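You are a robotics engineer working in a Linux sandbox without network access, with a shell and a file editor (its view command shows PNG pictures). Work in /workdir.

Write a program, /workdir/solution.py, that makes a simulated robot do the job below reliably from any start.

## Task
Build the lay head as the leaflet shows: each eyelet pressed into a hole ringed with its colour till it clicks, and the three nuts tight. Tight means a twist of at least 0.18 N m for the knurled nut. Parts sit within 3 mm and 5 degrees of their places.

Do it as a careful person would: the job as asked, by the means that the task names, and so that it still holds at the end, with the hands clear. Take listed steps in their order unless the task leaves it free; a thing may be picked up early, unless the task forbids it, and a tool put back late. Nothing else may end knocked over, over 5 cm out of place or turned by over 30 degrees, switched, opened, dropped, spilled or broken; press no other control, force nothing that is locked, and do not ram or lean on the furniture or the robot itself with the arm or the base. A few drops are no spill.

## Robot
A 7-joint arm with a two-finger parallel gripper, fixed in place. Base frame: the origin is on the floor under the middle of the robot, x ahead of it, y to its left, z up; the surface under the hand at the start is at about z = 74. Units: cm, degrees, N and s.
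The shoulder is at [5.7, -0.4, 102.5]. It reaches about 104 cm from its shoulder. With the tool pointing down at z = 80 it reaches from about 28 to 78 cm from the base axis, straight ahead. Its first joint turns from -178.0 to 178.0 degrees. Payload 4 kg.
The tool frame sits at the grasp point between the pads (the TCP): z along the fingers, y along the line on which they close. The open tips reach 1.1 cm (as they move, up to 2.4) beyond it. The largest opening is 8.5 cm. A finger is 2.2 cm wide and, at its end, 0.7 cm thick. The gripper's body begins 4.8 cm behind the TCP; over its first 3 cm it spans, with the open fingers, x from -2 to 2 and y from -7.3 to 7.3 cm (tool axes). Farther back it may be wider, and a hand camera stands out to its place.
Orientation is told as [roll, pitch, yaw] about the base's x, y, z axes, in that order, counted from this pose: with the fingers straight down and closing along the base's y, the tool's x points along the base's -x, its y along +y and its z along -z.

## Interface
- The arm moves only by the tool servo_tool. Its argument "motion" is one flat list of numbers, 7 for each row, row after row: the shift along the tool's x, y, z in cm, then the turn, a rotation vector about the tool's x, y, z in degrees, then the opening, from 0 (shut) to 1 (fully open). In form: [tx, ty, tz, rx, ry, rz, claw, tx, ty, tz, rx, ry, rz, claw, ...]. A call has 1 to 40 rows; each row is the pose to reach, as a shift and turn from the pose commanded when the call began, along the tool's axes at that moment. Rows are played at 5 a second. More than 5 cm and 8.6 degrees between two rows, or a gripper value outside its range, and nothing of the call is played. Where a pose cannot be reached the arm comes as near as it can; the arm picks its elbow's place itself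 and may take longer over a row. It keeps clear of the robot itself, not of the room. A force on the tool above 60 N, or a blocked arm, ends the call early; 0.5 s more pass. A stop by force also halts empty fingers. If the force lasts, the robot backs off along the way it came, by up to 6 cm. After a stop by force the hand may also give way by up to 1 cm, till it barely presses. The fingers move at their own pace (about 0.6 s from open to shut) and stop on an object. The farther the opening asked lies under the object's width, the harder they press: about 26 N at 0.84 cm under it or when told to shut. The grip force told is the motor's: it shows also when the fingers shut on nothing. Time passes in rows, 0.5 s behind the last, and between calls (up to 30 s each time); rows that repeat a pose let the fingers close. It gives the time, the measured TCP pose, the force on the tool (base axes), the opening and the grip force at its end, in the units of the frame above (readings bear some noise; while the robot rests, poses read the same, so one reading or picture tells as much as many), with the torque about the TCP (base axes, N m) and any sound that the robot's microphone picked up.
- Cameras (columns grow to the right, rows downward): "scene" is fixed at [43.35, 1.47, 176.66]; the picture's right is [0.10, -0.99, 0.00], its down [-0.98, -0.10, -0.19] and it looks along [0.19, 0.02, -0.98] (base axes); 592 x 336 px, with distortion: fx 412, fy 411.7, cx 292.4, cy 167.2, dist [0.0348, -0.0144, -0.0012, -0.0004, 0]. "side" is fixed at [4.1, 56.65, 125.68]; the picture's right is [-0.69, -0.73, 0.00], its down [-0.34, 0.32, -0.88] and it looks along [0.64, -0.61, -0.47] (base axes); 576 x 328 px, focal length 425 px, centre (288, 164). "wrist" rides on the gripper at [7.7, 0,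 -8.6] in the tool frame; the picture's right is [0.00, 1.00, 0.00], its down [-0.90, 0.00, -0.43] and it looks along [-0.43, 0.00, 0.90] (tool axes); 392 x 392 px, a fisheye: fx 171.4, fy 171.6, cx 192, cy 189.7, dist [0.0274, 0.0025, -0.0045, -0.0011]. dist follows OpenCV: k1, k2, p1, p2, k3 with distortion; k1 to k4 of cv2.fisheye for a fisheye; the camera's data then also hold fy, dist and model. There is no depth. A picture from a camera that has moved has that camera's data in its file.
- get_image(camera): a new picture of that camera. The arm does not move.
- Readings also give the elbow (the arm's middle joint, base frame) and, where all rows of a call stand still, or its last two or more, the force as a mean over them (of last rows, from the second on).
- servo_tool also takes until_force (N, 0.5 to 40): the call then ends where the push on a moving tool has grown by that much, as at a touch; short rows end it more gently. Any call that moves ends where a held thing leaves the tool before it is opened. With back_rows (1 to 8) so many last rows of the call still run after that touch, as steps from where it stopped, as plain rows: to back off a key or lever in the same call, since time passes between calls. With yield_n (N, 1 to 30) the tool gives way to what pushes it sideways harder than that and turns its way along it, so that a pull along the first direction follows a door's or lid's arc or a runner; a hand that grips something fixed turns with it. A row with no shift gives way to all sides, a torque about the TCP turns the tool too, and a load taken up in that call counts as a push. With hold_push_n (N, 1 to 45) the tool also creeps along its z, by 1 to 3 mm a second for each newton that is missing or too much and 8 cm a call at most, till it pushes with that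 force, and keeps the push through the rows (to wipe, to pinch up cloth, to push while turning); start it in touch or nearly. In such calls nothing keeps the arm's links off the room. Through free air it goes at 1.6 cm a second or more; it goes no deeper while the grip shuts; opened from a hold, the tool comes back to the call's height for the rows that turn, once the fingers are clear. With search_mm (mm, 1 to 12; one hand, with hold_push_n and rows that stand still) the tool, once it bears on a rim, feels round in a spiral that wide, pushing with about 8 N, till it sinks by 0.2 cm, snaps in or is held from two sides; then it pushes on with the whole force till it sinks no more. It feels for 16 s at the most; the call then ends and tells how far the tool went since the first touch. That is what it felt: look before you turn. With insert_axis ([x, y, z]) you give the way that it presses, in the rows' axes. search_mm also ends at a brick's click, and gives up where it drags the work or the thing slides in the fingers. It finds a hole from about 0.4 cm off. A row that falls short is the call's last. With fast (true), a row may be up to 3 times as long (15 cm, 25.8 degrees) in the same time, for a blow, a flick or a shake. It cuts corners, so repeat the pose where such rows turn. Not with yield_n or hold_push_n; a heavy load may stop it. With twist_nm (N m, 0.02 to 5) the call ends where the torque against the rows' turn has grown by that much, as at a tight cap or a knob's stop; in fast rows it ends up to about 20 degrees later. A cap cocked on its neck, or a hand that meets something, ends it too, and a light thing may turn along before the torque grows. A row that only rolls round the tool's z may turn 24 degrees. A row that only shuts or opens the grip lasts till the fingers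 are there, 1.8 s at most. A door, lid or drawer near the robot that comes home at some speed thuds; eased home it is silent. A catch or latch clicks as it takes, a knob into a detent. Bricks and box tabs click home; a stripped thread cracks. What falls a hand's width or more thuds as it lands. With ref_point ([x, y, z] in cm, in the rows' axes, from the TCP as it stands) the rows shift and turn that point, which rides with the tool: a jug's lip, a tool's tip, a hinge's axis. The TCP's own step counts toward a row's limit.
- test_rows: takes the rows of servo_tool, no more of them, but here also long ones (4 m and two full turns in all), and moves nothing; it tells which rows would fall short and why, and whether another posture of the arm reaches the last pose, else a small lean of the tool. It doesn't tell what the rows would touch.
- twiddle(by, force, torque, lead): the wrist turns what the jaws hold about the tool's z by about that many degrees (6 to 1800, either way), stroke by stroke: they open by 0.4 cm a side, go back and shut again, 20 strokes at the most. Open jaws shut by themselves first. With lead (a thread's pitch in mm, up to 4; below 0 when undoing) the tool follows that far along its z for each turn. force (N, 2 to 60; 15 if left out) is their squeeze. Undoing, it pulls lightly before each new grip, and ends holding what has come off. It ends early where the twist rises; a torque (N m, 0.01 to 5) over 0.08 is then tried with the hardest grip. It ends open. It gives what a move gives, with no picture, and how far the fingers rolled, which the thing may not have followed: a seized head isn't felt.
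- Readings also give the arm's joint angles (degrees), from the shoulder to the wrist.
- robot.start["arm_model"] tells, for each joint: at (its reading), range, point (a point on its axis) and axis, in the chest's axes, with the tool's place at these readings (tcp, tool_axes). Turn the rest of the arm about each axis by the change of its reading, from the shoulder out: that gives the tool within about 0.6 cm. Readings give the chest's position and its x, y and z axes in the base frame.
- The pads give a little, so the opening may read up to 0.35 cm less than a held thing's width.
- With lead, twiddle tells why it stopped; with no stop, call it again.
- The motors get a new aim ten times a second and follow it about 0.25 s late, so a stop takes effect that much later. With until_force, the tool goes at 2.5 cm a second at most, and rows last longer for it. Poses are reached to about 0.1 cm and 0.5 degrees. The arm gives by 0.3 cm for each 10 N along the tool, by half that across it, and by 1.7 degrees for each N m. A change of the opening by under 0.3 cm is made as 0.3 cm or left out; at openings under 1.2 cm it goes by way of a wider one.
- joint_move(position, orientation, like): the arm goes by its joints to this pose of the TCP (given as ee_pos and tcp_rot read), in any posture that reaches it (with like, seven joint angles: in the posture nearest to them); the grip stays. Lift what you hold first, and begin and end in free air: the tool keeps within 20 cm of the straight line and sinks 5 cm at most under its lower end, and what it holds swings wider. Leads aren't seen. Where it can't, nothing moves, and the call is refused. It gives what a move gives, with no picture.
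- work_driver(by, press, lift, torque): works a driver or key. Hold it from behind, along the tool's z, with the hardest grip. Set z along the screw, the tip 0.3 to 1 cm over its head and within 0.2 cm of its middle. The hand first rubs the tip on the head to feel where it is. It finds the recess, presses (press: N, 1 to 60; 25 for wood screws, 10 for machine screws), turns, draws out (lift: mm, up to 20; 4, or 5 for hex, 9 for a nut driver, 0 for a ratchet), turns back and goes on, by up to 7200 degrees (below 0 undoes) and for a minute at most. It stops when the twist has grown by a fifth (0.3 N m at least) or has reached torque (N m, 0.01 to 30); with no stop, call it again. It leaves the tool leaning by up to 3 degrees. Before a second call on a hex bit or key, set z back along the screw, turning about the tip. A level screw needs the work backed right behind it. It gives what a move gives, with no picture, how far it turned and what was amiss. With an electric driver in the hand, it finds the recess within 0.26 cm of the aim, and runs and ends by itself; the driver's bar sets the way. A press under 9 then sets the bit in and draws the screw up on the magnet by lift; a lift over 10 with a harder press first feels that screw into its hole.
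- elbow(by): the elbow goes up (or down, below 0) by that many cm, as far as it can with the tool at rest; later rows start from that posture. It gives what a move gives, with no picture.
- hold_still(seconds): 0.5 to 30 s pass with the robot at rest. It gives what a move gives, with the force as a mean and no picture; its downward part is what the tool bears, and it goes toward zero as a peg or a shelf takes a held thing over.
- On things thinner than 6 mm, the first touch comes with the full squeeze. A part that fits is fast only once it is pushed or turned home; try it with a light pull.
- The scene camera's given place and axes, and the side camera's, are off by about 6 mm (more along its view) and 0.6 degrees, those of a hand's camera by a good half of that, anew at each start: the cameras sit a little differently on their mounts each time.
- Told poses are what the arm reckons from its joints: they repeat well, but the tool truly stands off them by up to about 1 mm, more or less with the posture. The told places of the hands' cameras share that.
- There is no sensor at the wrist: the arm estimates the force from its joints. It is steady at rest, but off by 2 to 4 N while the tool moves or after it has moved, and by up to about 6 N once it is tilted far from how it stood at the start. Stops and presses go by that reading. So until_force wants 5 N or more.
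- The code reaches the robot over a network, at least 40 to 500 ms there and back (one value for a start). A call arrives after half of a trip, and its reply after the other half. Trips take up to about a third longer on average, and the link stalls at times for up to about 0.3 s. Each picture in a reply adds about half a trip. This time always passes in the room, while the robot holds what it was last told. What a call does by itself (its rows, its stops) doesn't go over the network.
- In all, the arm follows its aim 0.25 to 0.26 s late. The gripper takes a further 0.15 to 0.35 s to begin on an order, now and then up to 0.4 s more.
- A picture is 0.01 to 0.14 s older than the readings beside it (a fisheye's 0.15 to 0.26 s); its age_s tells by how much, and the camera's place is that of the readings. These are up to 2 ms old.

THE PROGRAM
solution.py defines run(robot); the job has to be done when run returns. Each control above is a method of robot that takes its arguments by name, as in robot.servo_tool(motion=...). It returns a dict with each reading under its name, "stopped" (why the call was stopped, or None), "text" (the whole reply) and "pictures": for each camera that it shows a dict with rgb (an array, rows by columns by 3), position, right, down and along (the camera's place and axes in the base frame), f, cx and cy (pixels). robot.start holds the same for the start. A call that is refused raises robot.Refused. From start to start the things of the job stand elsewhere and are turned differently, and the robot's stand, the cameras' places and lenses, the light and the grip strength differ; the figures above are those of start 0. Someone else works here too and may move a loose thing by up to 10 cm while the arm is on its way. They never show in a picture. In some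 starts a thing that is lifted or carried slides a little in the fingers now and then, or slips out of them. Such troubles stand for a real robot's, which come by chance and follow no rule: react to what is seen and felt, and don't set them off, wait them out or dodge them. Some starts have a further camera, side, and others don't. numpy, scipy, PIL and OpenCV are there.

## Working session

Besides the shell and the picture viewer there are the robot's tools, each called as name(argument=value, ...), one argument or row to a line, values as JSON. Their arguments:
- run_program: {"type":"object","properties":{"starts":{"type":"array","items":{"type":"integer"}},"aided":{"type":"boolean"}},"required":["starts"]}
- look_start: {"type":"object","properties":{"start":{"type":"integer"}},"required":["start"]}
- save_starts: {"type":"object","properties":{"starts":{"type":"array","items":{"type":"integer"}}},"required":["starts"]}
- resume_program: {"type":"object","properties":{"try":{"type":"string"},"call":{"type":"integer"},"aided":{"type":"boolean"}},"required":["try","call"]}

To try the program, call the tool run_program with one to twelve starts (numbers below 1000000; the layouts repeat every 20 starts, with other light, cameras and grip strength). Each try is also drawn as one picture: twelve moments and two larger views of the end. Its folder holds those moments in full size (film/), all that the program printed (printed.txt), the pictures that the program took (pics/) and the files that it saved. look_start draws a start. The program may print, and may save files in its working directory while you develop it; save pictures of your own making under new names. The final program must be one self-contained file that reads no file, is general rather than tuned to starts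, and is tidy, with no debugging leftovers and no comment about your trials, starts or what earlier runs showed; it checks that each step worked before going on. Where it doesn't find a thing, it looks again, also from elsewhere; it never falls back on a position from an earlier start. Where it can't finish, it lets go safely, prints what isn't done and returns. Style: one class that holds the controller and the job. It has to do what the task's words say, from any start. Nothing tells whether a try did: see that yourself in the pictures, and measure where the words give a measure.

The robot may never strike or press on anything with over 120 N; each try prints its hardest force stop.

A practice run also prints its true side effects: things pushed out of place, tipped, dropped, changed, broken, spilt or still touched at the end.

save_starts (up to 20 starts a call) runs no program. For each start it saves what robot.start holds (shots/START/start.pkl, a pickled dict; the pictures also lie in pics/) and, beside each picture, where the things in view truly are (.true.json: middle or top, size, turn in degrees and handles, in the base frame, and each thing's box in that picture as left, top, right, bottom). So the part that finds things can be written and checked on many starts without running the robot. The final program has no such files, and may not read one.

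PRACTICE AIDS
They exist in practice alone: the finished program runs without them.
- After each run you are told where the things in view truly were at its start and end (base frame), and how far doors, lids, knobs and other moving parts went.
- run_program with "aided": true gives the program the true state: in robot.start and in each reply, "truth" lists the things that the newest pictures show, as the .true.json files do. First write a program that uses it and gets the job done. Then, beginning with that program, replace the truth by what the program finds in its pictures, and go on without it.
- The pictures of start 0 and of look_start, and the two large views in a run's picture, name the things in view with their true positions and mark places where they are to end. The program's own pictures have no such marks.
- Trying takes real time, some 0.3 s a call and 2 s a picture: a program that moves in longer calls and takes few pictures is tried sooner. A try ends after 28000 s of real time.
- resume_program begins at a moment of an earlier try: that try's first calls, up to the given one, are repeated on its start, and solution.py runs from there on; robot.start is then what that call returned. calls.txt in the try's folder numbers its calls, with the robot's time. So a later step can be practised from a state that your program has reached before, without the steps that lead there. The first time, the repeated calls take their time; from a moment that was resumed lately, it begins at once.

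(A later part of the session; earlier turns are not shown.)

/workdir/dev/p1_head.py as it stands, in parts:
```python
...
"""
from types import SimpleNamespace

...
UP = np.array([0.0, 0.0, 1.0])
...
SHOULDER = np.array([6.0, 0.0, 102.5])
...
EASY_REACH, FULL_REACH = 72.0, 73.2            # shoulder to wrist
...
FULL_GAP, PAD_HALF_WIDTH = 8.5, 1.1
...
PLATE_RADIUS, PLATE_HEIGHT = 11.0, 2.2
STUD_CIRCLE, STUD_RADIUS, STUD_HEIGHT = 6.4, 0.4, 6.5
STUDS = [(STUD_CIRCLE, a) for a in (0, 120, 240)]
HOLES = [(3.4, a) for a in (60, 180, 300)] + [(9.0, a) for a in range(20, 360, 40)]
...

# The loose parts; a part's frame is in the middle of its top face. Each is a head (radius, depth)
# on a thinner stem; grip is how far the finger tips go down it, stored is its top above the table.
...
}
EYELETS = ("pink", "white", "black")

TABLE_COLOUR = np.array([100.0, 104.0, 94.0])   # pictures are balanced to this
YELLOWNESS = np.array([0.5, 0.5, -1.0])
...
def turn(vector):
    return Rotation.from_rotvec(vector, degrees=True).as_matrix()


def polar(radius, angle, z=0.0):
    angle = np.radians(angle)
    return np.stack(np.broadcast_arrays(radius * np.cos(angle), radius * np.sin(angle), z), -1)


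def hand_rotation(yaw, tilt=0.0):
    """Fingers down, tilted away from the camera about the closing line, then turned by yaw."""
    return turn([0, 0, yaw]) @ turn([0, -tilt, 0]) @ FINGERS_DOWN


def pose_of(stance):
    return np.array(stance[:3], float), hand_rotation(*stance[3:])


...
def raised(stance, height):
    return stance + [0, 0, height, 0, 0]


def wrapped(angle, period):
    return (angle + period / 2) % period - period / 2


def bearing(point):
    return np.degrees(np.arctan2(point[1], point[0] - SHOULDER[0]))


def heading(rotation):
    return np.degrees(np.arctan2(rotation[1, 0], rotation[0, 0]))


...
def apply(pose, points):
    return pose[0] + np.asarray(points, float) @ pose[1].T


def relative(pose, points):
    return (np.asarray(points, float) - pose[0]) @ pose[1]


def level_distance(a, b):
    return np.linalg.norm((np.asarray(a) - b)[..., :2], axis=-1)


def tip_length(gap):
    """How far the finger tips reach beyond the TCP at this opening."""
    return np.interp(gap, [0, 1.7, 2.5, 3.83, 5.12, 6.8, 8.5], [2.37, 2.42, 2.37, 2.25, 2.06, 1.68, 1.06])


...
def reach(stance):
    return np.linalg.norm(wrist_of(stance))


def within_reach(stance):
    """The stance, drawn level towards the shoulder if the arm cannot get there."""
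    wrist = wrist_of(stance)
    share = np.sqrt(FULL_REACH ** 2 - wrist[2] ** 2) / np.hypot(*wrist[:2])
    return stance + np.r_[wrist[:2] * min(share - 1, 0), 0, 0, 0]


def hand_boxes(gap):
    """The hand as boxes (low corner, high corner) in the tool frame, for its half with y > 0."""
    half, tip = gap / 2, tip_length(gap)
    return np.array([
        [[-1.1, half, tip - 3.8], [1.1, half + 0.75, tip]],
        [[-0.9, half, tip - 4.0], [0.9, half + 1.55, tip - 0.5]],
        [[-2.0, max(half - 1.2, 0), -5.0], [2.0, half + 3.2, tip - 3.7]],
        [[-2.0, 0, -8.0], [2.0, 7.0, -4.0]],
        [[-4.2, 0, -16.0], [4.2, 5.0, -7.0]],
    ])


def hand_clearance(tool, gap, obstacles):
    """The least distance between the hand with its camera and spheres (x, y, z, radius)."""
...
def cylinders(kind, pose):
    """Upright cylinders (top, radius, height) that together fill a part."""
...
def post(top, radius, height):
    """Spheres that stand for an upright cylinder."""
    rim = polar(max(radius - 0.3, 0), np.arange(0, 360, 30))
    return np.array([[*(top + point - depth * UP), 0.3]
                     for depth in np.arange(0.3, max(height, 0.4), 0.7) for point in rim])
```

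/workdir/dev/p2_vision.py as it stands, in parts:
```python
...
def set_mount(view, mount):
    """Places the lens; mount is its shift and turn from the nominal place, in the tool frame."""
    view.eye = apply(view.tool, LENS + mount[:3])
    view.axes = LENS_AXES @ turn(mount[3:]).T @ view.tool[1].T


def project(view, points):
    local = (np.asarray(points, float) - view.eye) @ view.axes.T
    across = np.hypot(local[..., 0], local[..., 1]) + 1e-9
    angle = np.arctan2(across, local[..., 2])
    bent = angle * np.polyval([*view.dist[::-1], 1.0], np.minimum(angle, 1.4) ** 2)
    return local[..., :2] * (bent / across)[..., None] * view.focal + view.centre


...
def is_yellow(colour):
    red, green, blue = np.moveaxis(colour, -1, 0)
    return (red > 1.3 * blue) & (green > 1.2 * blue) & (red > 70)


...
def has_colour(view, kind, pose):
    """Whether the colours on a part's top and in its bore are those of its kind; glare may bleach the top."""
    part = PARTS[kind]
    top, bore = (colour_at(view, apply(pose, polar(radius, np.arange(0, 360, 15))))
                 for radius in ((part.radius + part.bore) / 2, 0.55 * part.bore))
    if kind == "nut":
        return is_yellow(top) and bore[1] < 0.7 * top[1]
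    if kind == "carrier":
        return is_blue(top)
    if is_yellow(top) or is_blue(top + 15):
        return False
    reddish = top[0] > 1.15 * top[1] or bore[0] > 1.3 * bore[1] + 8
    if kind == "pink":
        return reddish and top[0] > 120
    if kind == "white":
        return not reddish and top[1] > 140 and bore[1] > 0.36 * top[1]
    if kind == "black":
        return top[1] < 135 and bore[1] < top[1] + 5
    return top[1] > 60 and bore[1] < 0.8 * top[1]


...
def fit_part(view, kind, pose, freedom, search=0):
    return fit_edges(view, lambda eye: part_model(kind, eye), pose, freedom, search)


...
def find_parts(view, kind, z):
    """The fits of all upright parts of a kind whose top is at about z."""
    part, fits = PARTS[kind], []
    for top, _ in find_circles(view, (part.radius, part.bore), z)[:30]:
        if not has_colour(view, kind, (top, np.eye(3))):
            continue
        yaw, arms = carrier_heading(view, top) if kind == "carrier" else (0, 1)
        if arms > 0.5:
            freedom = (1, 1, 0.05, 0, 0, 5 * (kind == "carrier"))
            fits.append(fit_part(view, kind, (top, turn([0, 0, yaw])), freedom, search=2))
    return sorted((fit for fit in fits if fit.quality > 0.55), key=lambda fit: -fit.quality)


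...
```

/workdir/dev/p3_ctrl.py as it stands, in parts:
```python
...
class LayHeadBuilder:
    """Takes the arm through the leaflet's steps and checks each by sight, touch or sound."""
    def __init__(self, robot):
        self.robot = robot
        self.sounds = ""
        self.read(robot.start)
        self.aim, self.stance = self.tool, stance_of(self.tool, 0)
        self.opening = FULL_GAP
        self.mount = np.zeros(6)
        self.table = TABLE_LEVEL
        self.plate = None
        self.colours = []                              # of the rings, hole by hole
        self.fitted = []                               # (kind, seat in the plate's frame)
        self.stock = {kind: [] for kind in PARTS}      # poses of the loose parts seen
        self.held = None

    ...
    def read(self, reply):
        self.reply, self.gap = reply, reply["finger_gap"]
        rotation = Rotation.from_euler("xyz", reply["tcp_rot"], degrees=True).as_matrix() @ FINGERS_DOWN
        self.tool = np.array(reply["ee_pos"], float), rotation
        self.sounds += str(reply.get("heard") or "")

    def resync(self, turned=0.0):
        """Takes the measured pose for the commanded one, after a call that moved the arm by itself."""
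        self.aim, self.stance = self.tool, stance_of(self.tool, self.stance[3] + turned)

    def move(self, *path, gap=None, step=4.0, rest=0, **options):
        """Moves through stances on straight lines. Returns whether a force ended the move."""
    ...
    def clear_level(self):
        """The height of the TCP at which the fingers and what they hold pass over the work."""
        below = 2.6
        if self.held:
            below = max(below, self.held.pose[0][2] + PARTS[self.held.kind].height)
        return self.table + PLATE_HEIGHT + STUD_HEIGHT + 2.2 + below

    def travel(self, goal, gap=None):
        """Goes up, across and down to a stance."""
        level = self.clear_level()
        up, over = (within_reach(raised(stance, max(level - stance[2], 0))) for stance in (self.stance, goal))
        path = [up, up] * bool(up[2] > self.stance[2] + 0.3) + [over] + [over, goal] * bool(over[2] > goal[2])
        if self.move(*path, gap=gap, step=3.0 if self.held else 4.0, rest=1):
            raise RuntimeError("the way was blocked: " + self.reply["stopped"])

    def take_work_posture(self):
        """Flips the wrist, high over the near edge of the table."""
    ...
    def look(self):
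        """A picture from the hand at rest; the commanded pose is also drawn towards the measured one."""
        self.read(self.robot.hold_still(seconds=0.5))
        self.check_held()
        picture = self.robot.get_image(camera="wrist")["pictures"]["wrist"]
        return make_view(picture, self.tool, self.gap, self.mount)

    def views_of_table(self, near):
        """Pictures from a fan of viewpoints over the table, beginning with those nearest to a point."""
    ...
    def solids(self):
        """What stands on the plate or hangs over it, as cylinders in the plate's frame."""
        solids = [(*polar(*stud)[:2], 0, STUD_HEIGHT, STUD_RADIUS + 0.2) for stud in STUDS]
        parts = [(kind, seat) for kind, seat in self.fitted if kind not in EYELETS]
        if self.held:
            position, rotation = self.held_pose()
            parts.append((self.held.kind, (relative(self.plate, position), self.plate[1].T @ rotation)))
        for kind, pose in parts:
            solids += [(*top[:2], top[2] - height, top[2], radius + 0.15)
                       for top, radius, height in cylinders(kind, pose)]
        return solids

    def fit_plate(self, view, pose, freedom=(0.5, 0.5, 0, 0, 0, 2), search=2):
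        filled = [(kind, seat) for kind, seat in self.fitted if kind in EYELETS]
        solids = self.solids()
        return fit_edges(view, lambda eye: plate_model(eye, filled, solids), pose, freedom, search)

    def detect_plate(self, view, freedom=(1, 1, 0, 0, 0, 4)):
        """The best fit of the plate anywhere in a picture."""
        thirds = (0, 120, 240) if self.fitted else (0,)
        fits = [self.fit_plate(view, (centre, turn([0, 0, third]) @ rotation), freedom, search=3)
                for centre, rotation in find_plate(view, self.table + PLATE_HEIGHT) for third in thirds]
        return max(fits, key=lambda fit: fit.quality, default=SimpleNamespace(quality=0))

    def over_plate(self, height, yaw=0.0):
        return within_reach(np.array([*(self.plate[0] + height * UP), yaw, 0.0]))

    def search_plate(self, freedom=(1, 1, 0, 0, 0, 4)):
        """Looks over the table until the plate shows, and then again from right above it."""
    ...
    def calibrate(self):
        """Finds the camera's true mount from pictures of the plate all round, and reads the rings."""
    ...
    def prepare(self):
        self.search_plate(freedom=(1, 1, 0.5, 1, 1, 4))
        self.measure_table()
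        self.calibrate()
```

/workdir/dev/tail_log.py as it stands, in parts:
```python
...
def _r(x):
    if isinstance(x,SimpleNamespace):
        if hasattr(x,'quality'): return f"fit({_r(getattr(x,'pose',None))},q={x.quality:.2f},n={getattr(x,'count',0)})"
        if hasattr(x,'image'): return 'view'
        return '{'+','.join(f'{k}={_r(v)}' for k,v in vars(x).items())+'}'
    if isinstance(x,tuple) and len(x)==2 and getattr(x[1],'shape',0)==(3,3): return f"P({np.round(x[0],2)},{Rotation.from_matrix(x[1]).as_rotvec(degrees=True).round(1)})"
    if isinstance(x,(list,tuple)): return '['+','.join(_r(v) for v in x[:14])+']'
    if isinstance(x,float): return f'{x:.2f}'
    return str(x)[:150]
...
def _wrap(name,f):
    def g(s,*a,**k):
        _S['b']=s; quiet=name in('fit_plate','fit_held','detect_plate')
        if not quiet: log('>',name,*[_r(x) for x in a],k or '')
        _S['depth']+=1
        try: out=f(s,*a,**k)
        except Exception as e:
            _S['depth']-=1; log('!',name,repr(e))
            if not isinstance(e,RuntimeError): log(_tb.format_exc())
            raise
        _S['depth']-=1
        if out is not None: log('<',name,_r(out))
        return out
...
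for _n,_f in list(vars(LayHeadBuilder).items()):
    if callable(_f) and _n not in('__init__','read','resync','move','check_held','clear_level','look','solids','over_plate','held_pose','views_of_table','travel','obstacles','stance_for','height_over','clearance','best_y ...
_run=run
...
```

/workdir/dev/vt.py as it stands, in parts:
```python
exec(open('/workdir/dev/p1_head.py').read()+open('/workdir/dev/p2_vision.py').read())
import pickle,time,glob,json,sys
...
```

```bash
cd /workdir/dev; python3 - <<'E'
s=open('p1_head.py').read()
a=s.index('# The loose parts;'); b=s.index('EYELETS =')
s=s[:a]+'''# The loose parts; a part's frame is in the middle of its top face. Each is a head (its radius and
# depth) on a stem (its radius). grip: how far the finger tips go down it; stored: its top above the
# table; seat: its top above the plate once fitted; entry: how far above that it meets its hole or stud.
FIELDS = ("radius", "bore", "head", "stem", "height", "grip", "stored", "seat", "entry")
PARTS = {kind: SimpleNamespace(**dict(zip(FIELDS, values))) for kind, values in {
    "pink":    (1.30, 0.63, 0.80, 0.80, 1.70, 0.68, 2.40, 0.80, 0.9),
    "white":   (1.05, 0.42, 0.80, 0.60, 1.70, 0.68, 2.40, 0.80, 0.9),
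    "black":   (1.05, 0.42, 0.80, 0.60, 1.70, 0.68, 2.40, 0.80, 0.9),
    "spacer":  (0.80, 0.43, 5.00, 0.80, 5.00, 2.40, 5.80, 5.00, 6.5),
    "carrier": (2.58, 2.06, 1.40, 2.58, 2.20, 1.25, 2.20, 7.20, 1.5),
    "nut":     (1.39, 0.46, 1.35, 0.85, 2.15, 1.10, 2.95, 7.95, 0.7),
    "die":     (2.00, 1.15, 2.80, 2.00, 2.80, 1.20, 2.80, 8.40, 1.6),
}.items()}
'''+s[b:]
s=s.replace('''TABLE_COLOUR =''','''NUT_PITCH, NUT_TORQUE = 1.25, 0.3               # mm, N m

TABLE_COLOUR =''')
s=s.replace('''def hand_boxes(gap):''','''def plan_grasp(kind, tilt, twist=0.0):
    """An upright part's pose in the tool frame; twist is the part's heading less the hand's yaw."""
    part, level = PARTS[kind], hand_rotation(0, tilt).T
    depth = max(part.grip - PAD_HALF_WIDTH * abs(np.sin(np.radians(tilt))), 0.65 * part.grip)
    return tip_length(2 * part.radius) * UP + depth * level[:, 2], level @ turn([0, 0, twist])


def grasp_angles(grasp):
    """The tilt at which the hand holds the part upright, and the part's twist."""
    tilt = np.degrees(np.arctan2(-grasp[1][0, 2], -grasp[1][2, 2]))
    return tilt, heading(hand_rotation(0, tilt) @ grasp[1])


def holding_stance(grasp, top, yaw):
    tilt, _ = grasp_angles(grasp)
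    return np.r_[top - hand_rotation(yaw, tilt) @ grasp[0], yaw, tilt]


def hand_boxes(gap):''')
s=s.replace('''def relative(pose, points):''','''def compose(first, second):
    return apply(first, second[0]), first[1] @ second[1]


def inverse(pose):
    return -pose[0] @ pose[1], pose[1].T


def relative(pose, points):''')
open('p1_head.py','w').write(s)

s=open('p2_vision.py').read()
s=s.replace("return sorted((fit for fit in fits if fit.quality > 0.55), key=lambda fit: -fit.quality)","return [fit for fit in fits if fit.quality > 0.75]")
s=s.replace('''        return is_yellow(top) and bore[1] < 0.7 * top[1]''','''        return is_yellow(top) and bore[1] < 0.7 * top[1]''')
s=s.replace('''def project(view, points):''','''def from_hand(view, mount):
    """The same picture, with places told in the tool frame."""
    view = SimpleNamespace(**{**vars(view), "tool": (np.zeros(3), np.eye(3))})
    set_mount(view, mount)
    return view


def project(view, points):''')
open('p2_vision.py','w').write(s)

s=open('p3_ctrl.py').read()
s=s.replace('''        self.fitted = []                               # (kind, seat in the plate's frame)
        self.stock = {kind: [] for kind in PARTS}      # poses of the loose parts seen
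''','''        self.fitted = []                               # (kind, seat in the plate's frame)
        self.stock = []                                # the loose parts seen: kind, pose, quality
''')
s=s.replace('''            position, rotation = self.held_pose()
            parts.append((self.held.kind, (relative(self.plate, position), self.plate[1].T @ rotation)))
''','''            parts.append((self.held.kind, compose(inverse(self.plate), self.held_pose())))
''')
s=s.replace("self.held.pose[0][2]","self.held.grasp[0][2]")
s=s.replace('''        picture = self.robot.get_image''','''        drift = 0.25 * (self.tool[0] - self.aim[0])
        self.stance, self.aim = self.stance + np.r_[drift, 0, 0], (self.aim[0] + drift, self.aim[1])
        picture = self.robot.get_image''')
s=s.replace('''        self.calibrate()
''','''        self.calibrate()
        for view in islice(self.views_of_table(polar(60, -90)), 5):
            self.notice(view, PARTS)
''')
s+='''
    def track_plate(self, view):
        """Brings the plate's pose up to date. Returns how far the plate has moved."""
        before = self.plate
        fit = self.fit_plate(view, self.plate)
        if fit.quality < 0.7:
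            fit = self.detect_plate(view)
        if fit.quality > 0.7:
            self.plate = fit.pose
        else:
            self.search_plate()
        return level_distance(apply(before, polar(9, [0, 120, 240])), apply(self.plate, polar(9, [0, 120, 240]))).max()

    def notice(self, view, kinds):
        """Adds the loose parts in a picture to the stock; where two claim one spot, the clearer wins."""
        seen = []
        for kind in kinds:
            for fit in find_parts(view, kind, self.table + PARTS[kind].stored):
                ray = fit.pose[0] - view.eye
                if level_distance(view.eye + ray * (self.plate[0][2] - view.eye[2]) / ray[2], self.plate[0]) > PLATE_RADIUS:
                    seen.append(SimpleNamespace(kind=kind, pose=fit.pose, quality=fit.quality,
                                                ray=ray / np.linalg.norm(ray), size=PARTS[kind].radius / np.linalg.norm(ray)))
        for item in seen:
            if not any(other.quality > item.quality and np.linalg.norm(other.ray - item.ray) < other.size for other in seen):
                self.stock = [old for old in self.stock if old.kind != item.kind
                              or level_distance(old.pose[0], item.pose[0]) > 1.5] + [item]

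    def find(self, kind):
        """A loose part of a kind: the clearest and handiest that is known, else the first that shows."""
        views = self.views_of_table(self.tool[0])
        while not any(item.kind == kind for item in self.stock):
            view = next(views, None)
            if view is None:
                raise RuntimeError(f"no {kind} is to be seen")
            self.notice(view, PARTS)
        return max((item for item in self.stock if item.kind == kind),
                   key=lambda item: min(item.quality, 0.85) - 0.001 * level_distance(item.pose[0], SHOULDER))

    # ------------------------------------------------------------ planning grasps

    def obstacles(self, near, without=None):
        """Spheres that stand for the things round a point."""
        posts = [(apply(self.plate, polar(*stud, STUD_HEIGHT)), STUD_RADIUS, STUD_HEIGHT) for stud in STUDS]
        for kind, seat in self.fitted:
            posts += cylinders(kind, compose(self.plate, seat))
        for item in self.stock:
            if item is not without:
                posts += cylinders(item.kind, item.pose)
        return np.vstack([[0, 0, 0, 0]] + [post(top, radius, height) for top, radius, height in posts
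                                           if 0.5 < level_distance(top, near) < 16])

    def best_stance(self, kind, grasp, top, yaws, rise, obstacles):
        """Of these yaws, the stance at a part's top with room for the fingers, in reach up to a rise above."""
        best, best_merit = None, -np.inf
        for yaw in yaws:
            stance = holding_stance(grasp, top, yaw)
            if reach(raised(stance, rise)) < (FULL_REACH if kind == "nut" else EASY_REACH):
                room = hand_clearance(pose_of(stance), 2 * PARTS[kind].radius + 1.2, obstacles)
                merit = min(room, 0.8) - 0.004 * abs(yaw - bearing(top))
                if room > 0.1 and merit > best_merit:
                    best, best_merit = stance, merit
        return best

    def placing_stance(self, kind, grasp, seat):
        top = apply(self.plate, seat[0])
        yaws = range(-90, 91, 5)
        if kind == "carrier":
            yaws = [wrapped(heading(self.plate[1]) - grasp_angles(grasp)[1], 120) + third for third in (-120, 0, 120)]
            yaws = [yaw for yaw in yaws if abs(yaw) < 100]
        rise = STUD_HEIGHT + 0.7 + PARTS[kind].height - PARTS[kind].seat
        obstacles = self.obstacles(top)
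        if kind in ("nut", "die"):
            obstacles = obstacles[obstacles[:, 2] > top[2] - 1.0]
        return self.best_stance(kind, grasp, top, yaws, rise, np.vstack([[0, 0, 0, 0], obstacles]))

    def picking_stance(self, item, seat):
        """The least tilted stance in which a part can be both taken and fitted."""
        obstacles = self.obstacles(item.pose[0], without=item)
        yaws = range(-90, 91, 5)
        if item.kind == "carrier":
            yaws = wrapped(heading(item.pose[1]), 60) + np.array([-60, 0, 60])
        for tilt in range(0, 39, 2):
            stance = self.best_stance(item.kind, plan_grasp(item.kind, tilt), item.pose[0], yaws, 4, obstacles)
            if stance is not None:
                grasp = plan_grasp(item.kind, tilt, heading(item.pose[1]) - stance[3])
                if self.placing_stance(item.kind, grasp, seat) is not None:
                    return stance
        raise RuntimeError(f"there is no room to take the {item.kind}")

    # ------------------------------------------------------------ taking and placing

    def held_pose(self):
        return compose(self.tool, self.held.grasp)

    def fit_held(self, view):
        return fit_part(from_hand(view, self.mount), self.held.kind, self.held.grasp,
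                        (0.3, 0.1, 0.3, 0, 3, 3 * (self.held.kind == "carrier")), search=2)

    def close_in(self, kind, seat):
        """Brings the open fingers over a part, looking from high up and again from close by."""
        part = PARTS[kind]
        for _ in range(8):
            item = self.find(kind)
            stance = self.picking_stance(item, seat)
            self.travel(within_reach(raised(stance, max(self.clear_level() - stance[2], 5))), gap=2 * part.radius + 1.2)
            self.stock.remove(item)
            known = list(self.stock)
            self.notice(self.look(), [kind])
            item = next((new for new in self.stock if not any(new is old for old in known)
                         and level_distance(new.pose[0], item.pose[0]) < 1.5), None)
            if item is None:
                continue
            stance = self.picking_stance(item, seat)
            self.move(within_reach(raised(stance, 6)), rest=1)
            if not self.move(raised(stance, part.grip + 1.2), step=1.0, rest=1, until_force=10):
                fit = fit_part(self.look(), kind, item.pose, (0.3, 0.3, 0, 0, 0, 2 * (kind == "carrier")), search=2)
                if fit.quality > 0.7:
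                    item.pose = fit.pose
                    return item, holding_stance(plan_grasp(kind, stance[4]), item.pose[0], stance[3])
        raise RuntimeError(f"no {kind} stays in place to be taken")

    def take(self, kind, seat):
        part = PARTS[kind]
        item, stance = self.close_in(kind, seat)
        self.stock = [other for other in self.stock if other is not item]
        self.move(raised(stance, part.grip + 0.6))
        self.move(stance, step=0.4, until_force=6)
        if self.tool[0][2] > stance[2] + 0.3:
            raise RuntimeError(f"the fingers met something beside the {kind}")
        self.move(self.stance, gap=0, rest=3)
        if abs(self.gap - 2 * part.radius) > 0.25:
            raise RuntimeError(f"the fingers did not shut on the {kind}")
        position, rotation = compose(inverse(self.tool), item.pose)
        self.held = SimpleNamespace(kind=kind, gap=self.gap, origin=item.pose, grasp=(
            position * [1, 0, 1], plan_grasp(kind, stance[4], heading(item.pose[1]) - stance[3])[1]))
        self.fit_held(self.look())
        self.move(raised(self.stance, 2.5), step=0.6)

    def release(self):
        """Eases the pressure, opens the fingers a little and draws them up clear of the part."""
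        part, self.held = PARTS[self.held.kind], None
        self.move(raised(self.stance, self.tool[0][2] - self.stance[2]))
        self.move(self.stance, gap=2 * part.radius + 1.0, rest=2)
        self.move(raised(self.stance, part.grip + 1.0), step=1.0)

    def height_over(self, seat):
        return self.held_pose()[0][2] - apply(self.plate, seat[0])[2]

    def line_up(self, seat):
        """Brings the held part to just above its hole or stud. Returns the stance that seats it."""
        kind = self.held.kind
        for _ in range(5):
            stance = self.placing_stance(kind, self.held.grasp, seat)
            if stance is None:
                raise RuntimeError(f"there is no room to fit the {kind}")
            self.travel(within_reach(raised(stance, self.clear_level() - stance[2])))
            for rise in (PARTS[kind].entry + 0.7, None):
                view = self.look()
                self.fit_held(view)
                if self.track_plate(view) > 0.5:
                    break
                yaw = stance[3]
                if kind == "carrier":
                    yaw += wrapped(heading(self.plate[1]) - grasp_angles(self.held.grasp)[1] - yaw, 120)
                stance = holding_stance(self.held.grasp, apply(self.plate, seat[0]), yaw)
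                if rise is None:
                    return stance
                self.move(within_reach(raised(stance, self.stance[2] - stance[2] - 1)))
                if self.move(raised(stance, rise), step=1.0, rest=1, until_force=10):
                    break
        raise RuntimeError(f"the {kind} cannot be lined up")

    def lower(self, stance, seat, rest_on=0.0):
        """Lowers the held part until it bears. Returns how far above its seat that is."""
        self.move(raised(stance, PARTS[self.held.kind].entry + 0.4))
        self.move(raised(stance, PARTS[self.held.kind].entry - 0.4), step=0.15, until_force=7) \\
            or self.move(raised(stance, rest_on - 0.5), step=0.3, until_force=7)
        return self.height_over(seat)

    def feel_in(self, seat):
        """Feels round with a part that bears on a rim. Returns how far above its seat it ends."""
        self.move(self.stance, rest=3, hold_push_n=9, search_mm=4, insert_axis=(-self.aim[1][2]).tolist())
        return self.height_over(seat)

    def insert(self, kind, seat, deep_enough):
        """Takes a part and lowers it into its hole or on its stud, to within deep_enough of its seat."""
        if not self.held:
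            self.take(kind, seat)
        stance = self.line_up(seat)
        left = self.lower(stance, seat)
        if left > deep_enough:
            self.feel_in(seat)
            self.move(raised(self.stance, -self.height_over(seat) - 0.5), step=0.3, until_force=7)
            left = self.height_over(seat)
        if left > deep_enough:
            raise RuntimeError(f"the {kind} stops {left:.1f} cm above its seat")

    # ------------------------------------------------------------ the steps

    def press(self, forces):
        """Presses straight down, ever harder, until something clicks."""
        self.sounds = ""
        for force in forces:
            self.move(raised(self.stance, -3.0), step=0.25, until_force=force)
            if "snap" in self.sounds or "click" in self.sounds:
                return True
        return False

    def fit_eyelet(self, kind, seat):
        self.insert(kind, seat, deep_enough=PARTS[kind].entry - 0.12)
        clicked = self.press((20, 36))
        self.release()
        if not clicked:
            self.move(self.stance, gap=0, rest=2)
            self.move(raised(self.stance, -3), step=0.3, until_force=6)
            if not self.press((30, 40)):
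                raise RuntimeError(f"the {kind} eyelet did not click")

    def fit_loose(self, kind, seat):
        self.insert(kind, seat, deep_enough=0.6)
        self.release()

    def fit_nut(self, kind, seat):
        if not self.held:
            self.take(kind, seat)
        stance = self.line_up(seat)
        self.lower(stance, seat, rest_on=PARTS[kind].entry)
        self.move(raised(self.stance, -0.3))
        self.move(self.stance + [0, 0, -0.05, -120, 0], rest=1)
        self.move(raised(self.stance, 0.65), rest=2)
        self.move(raised(self.stance, self.tool[0][2] - self.stance[2]))
        held, self.held = self.held, None
        for _ in range(6):
            joint = self.reply["joint angles"][6]
            self.read(self.robot.twiddle(by=1800, force=15, torque=NUT_TORQUE, lead=NUT_PITCH))
            self.resync(turned=self.reply["joint angles"][6] - joint)
            if self.reply["stopped"]:
                break
        self.held = held
        self.height_over(seat)
        self.release()

    def steps(self):
        """The leaflet's steps in their order: (how, kind, seat in the plate's frame)."""
        steps = [(self.fit_eyelet, kind, hole) for kind in EYELETS
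                 for hole, colour in zip(HOLES, self.colours) if colour == kind]
        steps += [(self.fit_loose, "spacer", stud) for stud in STUDS] + [(self.fit_loose, "carrier", (0, 0))]
        steps += [(self.fit_nut, "nut", stud) for stud in STUDS] + [(self.fit_loose, "die", (0, 0))]
        return [(how, kind, (polar(*place, PARTS[kind].seat), np.eye(3))) for how, kind, place in steps]

    def persist(self, action, *arguments):
        """Does a step, and tries again with the hand drawn back when it goes wrong."""
        for tries_left in range(3, -1, -1):
            try:
                return action(*arguments)
            except RuntimeError as trouble:
                if not tries_left:
                    raise
                print(f"Trying again: {trouble}")
                self.draw_back()

    def draw_back(self):
        if not self.held:
            self.move(self.stance, gap=self.gap + 1.0, rest=2)
        self.move(within_reach(raised(self.stance, max(self.clear_level() - self.stance[2], 0))), step=1.5)

    def build(self):
        self.take_work_posture()
        self.persist(self.prepare)
        for how, kind, seat in self.steps():
            self.persist(how, kind, seat)
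            self.fitted.append((kind, seat))
        self.travel(self.over_plate(18) + [-4, 0, 0, 0, 0], gap=FULL_GAP)
        self.look()


def run(robot):
    LayHeadBuilder(robot).build()
'''
open('p3_ctrl.py','w').write(s)
s=open('p1_head.py').read().replace("from types import","from itertools import islice\nfrom types import"); open('p1_head.py','w').write(s)
s=open('p3_ctrl.py').read().replace("            self.stock.remove(item)\n","            self.stock = [other for other in self.stock if other is not item]\n"); open('p3_ctrl.py','w').write(s)
s=open('tail_log.py').read().replace("'stance_for','height_over','clearance','best_yaw','seat_pose'","'best_stance','placing_stance','steps','persist','build'").replace("quiet=name in('fit_plate','fit_held','detect_plate')","quiet=name in('fit_plate','fit_held','detect_plate','height_over','track_plate','picking_stance','find')").replace("    if isinstance(x,float)","    if callable(x): return x.__name__\n    if isinstance(x,dict): return ''\n    if isinstance(x,float)")
open('tail_log.py','w').write(s)
E
cat > mk.sh <<'E'
#!/bin/bash
# mk.sh [clean|extra file]
cd /workdir
if [ "$1" = clean ]; then cat dev/p1_head.py dev/p2_vision.py dev/p3_ctrl.py > solution.py
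else cat dev/p1_head.py dev/p2_vision.py dev/p3_ctrl.py $1 dev/tail_log.py > solution.py; fi
cd /tmp && python3 -c "exec(open('/workdir/solution.py').read())" && wc -l /workdir/solution.py
E
chmod +x mk.sh; ./mk.sh
```

```text
1080 /workdir/solution.py
```

run_program(
  starts=[0],
  aided=true,
)

```text
start 0: the program ran to its end; ended at 1492 s after 600 calls; force stops 0; side effects: none; picture: runs/009_start0/film.png
truly, at the start (base frame, cm): lay plate middle [63.4, 4.6, 78.4], turned -107.0 degrees; die carrier middle [74.7, -20.1, 75.1], turned -91.0 degrees; closing die middle [59.5, -32.5, 75.4], turned -90.0 degrees; long spacer middle [62.0, -13.5, 77.3], turned -90.0 degrees; long spacer middle [62.0, -20.0, 77.3], turned -90.0 degrees; long spacer middle [62.0, -26.5, 77.3], turned -90.0 degrees; pink eyelet middle [58.5, 34.8, 75.6], turned -90.0 degrees; pink eyelet middle [64.1, 40.2, 75.6], turned -90.0 degrees; pink eyelet middle [58.5, 24.0, 75.6], turned -90.0 degrees; black eyelet middle [64.1, 29.4, 75.6], turned -90.0 degrees; white eyelet middle [69.7, 34.8, 75.6], turned -90.0 degrees; white eyelet middle [58.5, 40.2, 75.6], turned -90.0 degrees; black eyelet middle [69.7, 24.0, 75.6], turned -90.0 degrees; white eyelet middle [58.5, 29.4, 75.6], turned -90.0 degrees; white eyelet middle [64.1, 34.8, 75.6], turned -90.0 degrees; black eyelet middle [69.7, 40.2, 75.6], turned -90.0 degrees
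truly, at the end (base frame, cm): lay plate middle [63.4, 4.6, 78.4], turned -107.0 degrees; die carrier middle [65.0, 4.1, 82.3], turned -107.0 degrees; closing die middle [63.4, 4.6, 83.4], turned -54.0 degrees; long spacer middle [69.6, 2.7, 78.7], turned -63.0 degrees; long spacer middle [61.9, 10.8, 78.7], turned -58.0 degrees; long spacer middle [58.7, 0.2, 78.7], turned -67.0 degrees; pink eyelet middle [60.1, 5.5, 76.2], turned -100.0 degrees; pink eyelet middle [64.1, 1.3, 76.2], turned -125.0 degrees; pink eyelet middle [65.8, 6.9, 76.2], turned -110.0 degrees; black eyelet middle [69.9, 10.7, 76.2], turned -95.0 degrees; white eyelet middle [70.6, -0.8, 76.2], turned 174.0 degrees; white eyelet middle [58.4, 12.1, 76.2], turned -115.0 degrees; black eyelet middle [54.7, 7.2, 76.2], turned -105.0 degrees; white eyelet middle [72.3, 5.1, 76.2], turned -110.0 degrees; white eyelet middle [55.1, 1.0, 76.2], turned -121.0 degrees; black eyelet middle [65.4, -4.2, 76.2], turned -125.0 degrees
```

View /workdir/runs/009_start0/film.png

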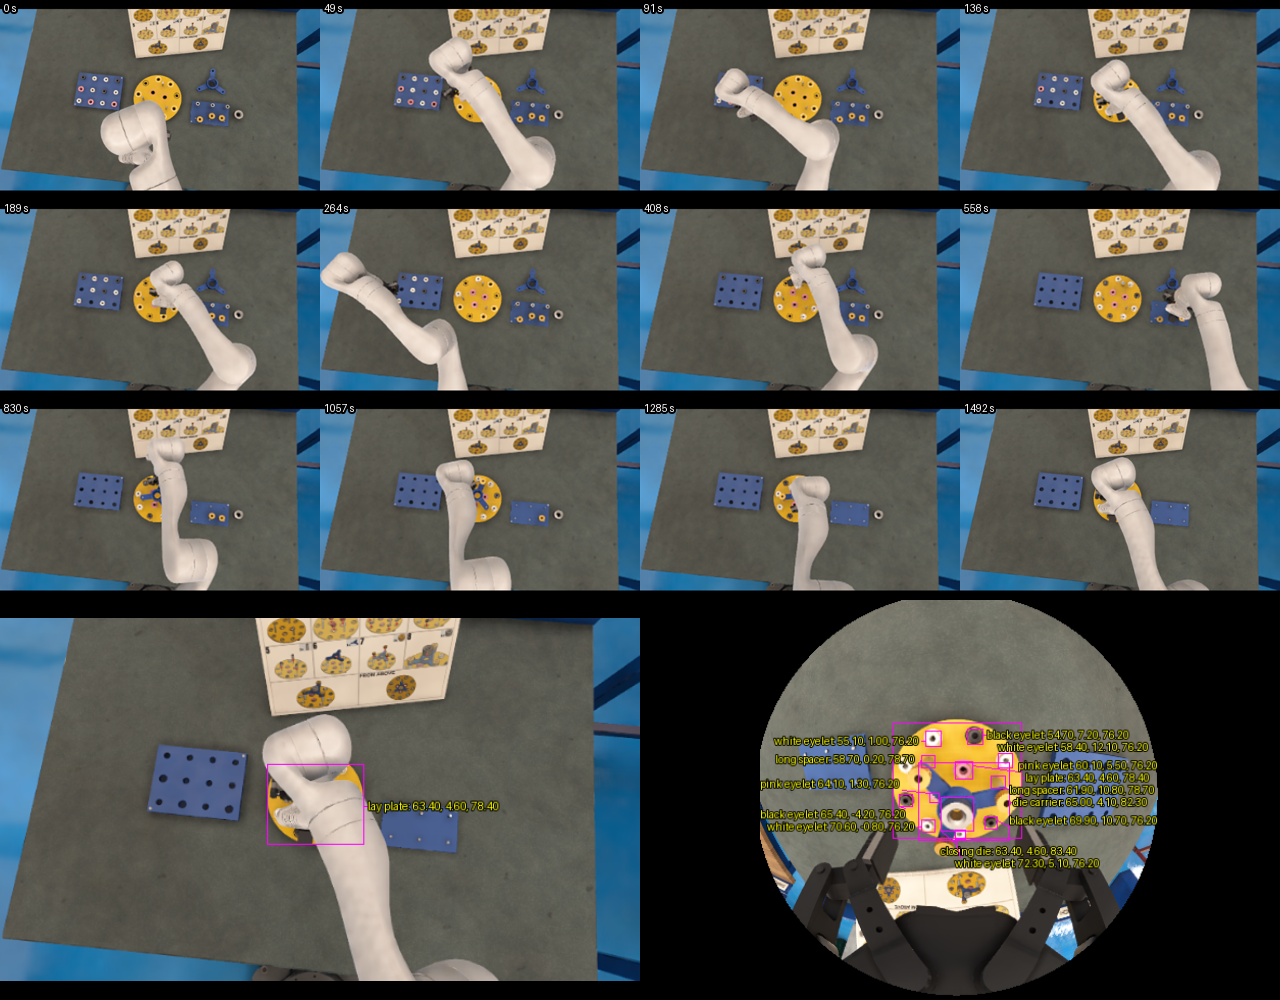

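```bash
cd /workdir; L=runs/009_start0/short.log; wc -l $L; n=$(grep -n "> fit_eyelet" $L | head -1 | cut -d: -f1); sed -n "$n,$((n+58))p" $L | sed 's/q \[[^]]*\]//; s/stopped in row//' | cut -c1-190; grep -c "Trying" runs/009_start0/printed.txt; grep -n "!" $L | head
```

```text
1095 runs/009_start0/short.log
 > fit_eyelet pink P([1.7  2.94 0.8 ],[0. 0. 0.]) 
  > insert pink P([1.7  2.94 0.8 ],[0. 0. 0.]) {'deep_enough': 0.78}
   > take pink P([1.7  2.94 0.8 ],[0. 0. 0.]) 
    > close_in pink P([1.7  2.94 0.8 ],[0. 0. 0.]) 
     < find fit(P([58.43 23.99 76.4 ],[0. 0. 0.]),q=0.92,n=0)
     < picking_stance [58.43 23.99 78.08 25.   -0.  ]
     #45 servo 84.0 [58.44 24.01 87.44] [0.2, 0.2, 25.1] e [ 0.01  0.02 -0.07] F [1.8, -0.3, -0.5] Mz -0.07 g 3.83 0.1    
     #46 hold_ 85.1 [58.43 24.02 87.45] [0.1, 0.2, 25.2] e  F [1.82, -0.44, -0.63] Mz -0.05 g 3.83 0.0 q    
     #47 PIC v013
     > notice view [pink] 
     < picking_stance [58.46 23.99 78.09 25.   -0.  ]
     #48 servo 86.3 [58.43 23.97 84.06] [0.1, 0.2, 25.2] e [-0.03 -0.02 -0.03] F [0.8, -0.5, -0.5] Mz -0.1 g 3.83 0.0    
     #49 servo 88.8 [58.44 23.96 79.94] [0.1, 0.2, 25.2] e [-0.02 -0.03 -0.03] F [1.2, 0.4, -0.8] Mz -0.06 g 3.83 0.1  {'until_force': 10}  
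     #50 hold_ 89.8 [58.46 23.96 79.97] [0.1, 0.2, 25.2] e  F [1.12, 0.41, -0.84] Mz -0.05 g 3.83 0.1 q    
     #51 PIC v014
    < close_in [fit(P([58.45 24.01 76.4 ],[0. 0. 0.]),q=0.90,n=0),[58.45 24.01 78.09 25.   -0.  ]]
    #52 servo 90.8 [58.51 23.99 79.35] [0.1, 0.2, 25.2] e [ 0.06 -0.02 -0.02] F [1.0, 0.2, -0.7] Mz -0.02 g 3.83 0.1    
    #53 servo 92.1 [58.42 24.   78.07] [0.1, 0.2, 25.2] e [-0.03 -0.01 -0.02] F [0.9, -0.4, 0.7] Mz -0.02 g 3.83 0.1  {'until_force': 6}  
    #54 servo 93.9 [58.41 24.   78.06] [0.1, 0.2, 24.7] e [-0.04 -0.01 -0.03] F [0.93, -0.31, 0.71] Mz -0.04 g 2.61 26.0    
    #55 hold_ 95.0 [58.41 24.   78.06] [0.1, 0.2, 24.7] e  F [0.92, -0.32, 0.73] Mz -0.04 g 2.61 25.3 q    
    #56 PIC v015
    < fit_held fit(P([-0.22  0.04  1.93],[-38.2 172.3  -1.2]),q=0.86,n=54)
    #57 servo 96.7 [58.49 23.96 80.58] [0.1, 0.2, 24.7] e [ 0.05 -0.04  0.  ] F [0.3, -0.1, -0.5] Mz -0.17 g 2.61 25.6    
   > line_up P([1.7  2.94 0.8 ],[0. 0. 0.]) 
    #58 servo 99.7 [65.8   6.88 88.28] [-0.1, 0.2, 5.0] e [ 0.04 -0.02  0.01] F [1.5, 1.8, 0.2] Mz -0.03 g 2.61 25.6    
    #59 hold_ 100.8 [65.79  6.91 88.3 ] [-0.1, 0.2, 5.1] e  F [1.46, 1.84, 0.09] Mz -0.03 g 2.61 25.6 q    
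    #60 PIC v016
    < fit_held fit(P([-0.2   0.03  1.75],[  38.3 -172.5   -1.1]),q=0.88,n=52)
     < fit_plate fit(P([63.35  4.59 76.21],[  0.    0.  -16.7]),q=1.00,n=567)
    < track_plate 0.02
    #61 servo 101.8 [65.7   6.88 87.22] [-0.1, 0.2, 5.1] e [-0.07 -0.03 -0.05] F [0.4, 0.7, 0.5] Mz 0.03 g 2.61 25.3    
    #62 servo 105.3 [65.74  6.88 80.25] [-0.1, 0.2, 5.1] e [-0.03 -0.03 -0.02] F [0.9, 0.2, 0.8] Mz -0.09 g 2.61 26.1  {'until_force': 10}  
    #63 hold_ 106.4 [65.74  6.89 80.26] [-0.1, 0.2, 5.1] e  F [0.9, 0.2, 0.78] Mz -0.1 g 2.61 25.9 q    
    #64 PIC v017
    < fit_held fit(P([-0.19  0.02  1.88],[-38.4 173.2  -0.9]),q=0.89,n=59)
     < fit_plate fit(P([63.35  4.61 76.21],[  0.    0.  -16.7]),q=1.00,n=411)
    < track_plate 0.03
   < line_up [65.77  6.94 78.67  5.   -0.  ]
   > lower [65.77  6.94 78.67  5.   -0.  ] P([1.7  2.94 0.8 ],[0. 0. 0.]) 
    #65 servo 107.4 [65.76  6.88 79.91] [-0.1, 0.2, 5.1] e [-0.01 -0.06 -0.06] F [1.4, 0.6, 0.9] Mz -0.08 g 2.61 25.8    
    #66 servo 109.2 [65.76  6.87 79.19] [-0.1, 0.2, 5.1] e [-0.01 -0.07  0.02] F [1.6, 0.6, 0.5] Mz -0.11 g 2.61 26.3  {'until_force': 7}  
    #67 servo 110.7 [65.78  6.87 78.81] [-0.1, 0.2, 5.1] e [ 0.01 -0.07  0.64] F [1.1, 0.4, 1.5] Mz -0.06 g 2.61 25.8  {'until_force': 7}  4: TOUCH 
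    < height_over 0.14
   < lower 0.14
  > press [20,36] 
   #68 servo 112.6 [65.77  6.91 78.62] [-0.1, 0.3, 5.1] e [-0.   -0.03  2.81] F [1.3, 0.0, -1.8] Mz -0.12 g 2.61 25.9  {'until_force': 20}  7: TOUCH {'heard': 'snap'}
  < press True
  > release 
   #69 servo 113.4 [65.77  6.91 78.62] [-0.1, 0.2, 5.1] e [-0.   -0.03  0.  ] F [1.35, 0.07, -2.04] Mz -0.12 g 2.61 25.6    
   #70 servo 114.7 [65.74  6.91 78.74] [-0.1, 0.2, 5.1] e [-0.03 -0.03  0.12] F [1.22, 0.09, -0.28] Mz -0.18 g 3.63 0.1    
   #71 servo 115.7 [65.74  6.89 80.45] [-0.1, 0.2, 5.1] e [-0.03 -0.05  0.15] F [2.4, 0.8, -0.8] Mz -0.2 g 3.63 0.0    
 > fit_eyelet pink P([-3.4  0.   0.8],[0. 0. 0.]) 
  > insert pink P([-3.4  0.   0.8],[0. 0. 0.]) {'deep_enough': 0.78}
   > take pink P([-3.4  0.   0.8],[0. 0. 0.]) 
    > close_in pink P([-3.4  0.   0.8],[0. 0. 0.]) 
     < find fit(P([58.46 34.75 76.4 ],[0. 0. 0.]),q=0.92,n=0)
     < picking_stance [58.46 34.75 78.08 35.   -0.  ]
     #72 servo 118.8 [58.44 34.79 87.58] [0.1, 0.1, 34.9] e [-0.02  0.04  0.07] F [1.6, 0.1, -0.3] Mz -0.17 g 3.63 0.1    
     #73 hold_ 119.9 [58.45 34.77 87.59] [0.1, 0.1, 34.9] e  F [1.6, 0.17, -0.3] Mz -0.17 g 3.63 0.0 q    
0
```

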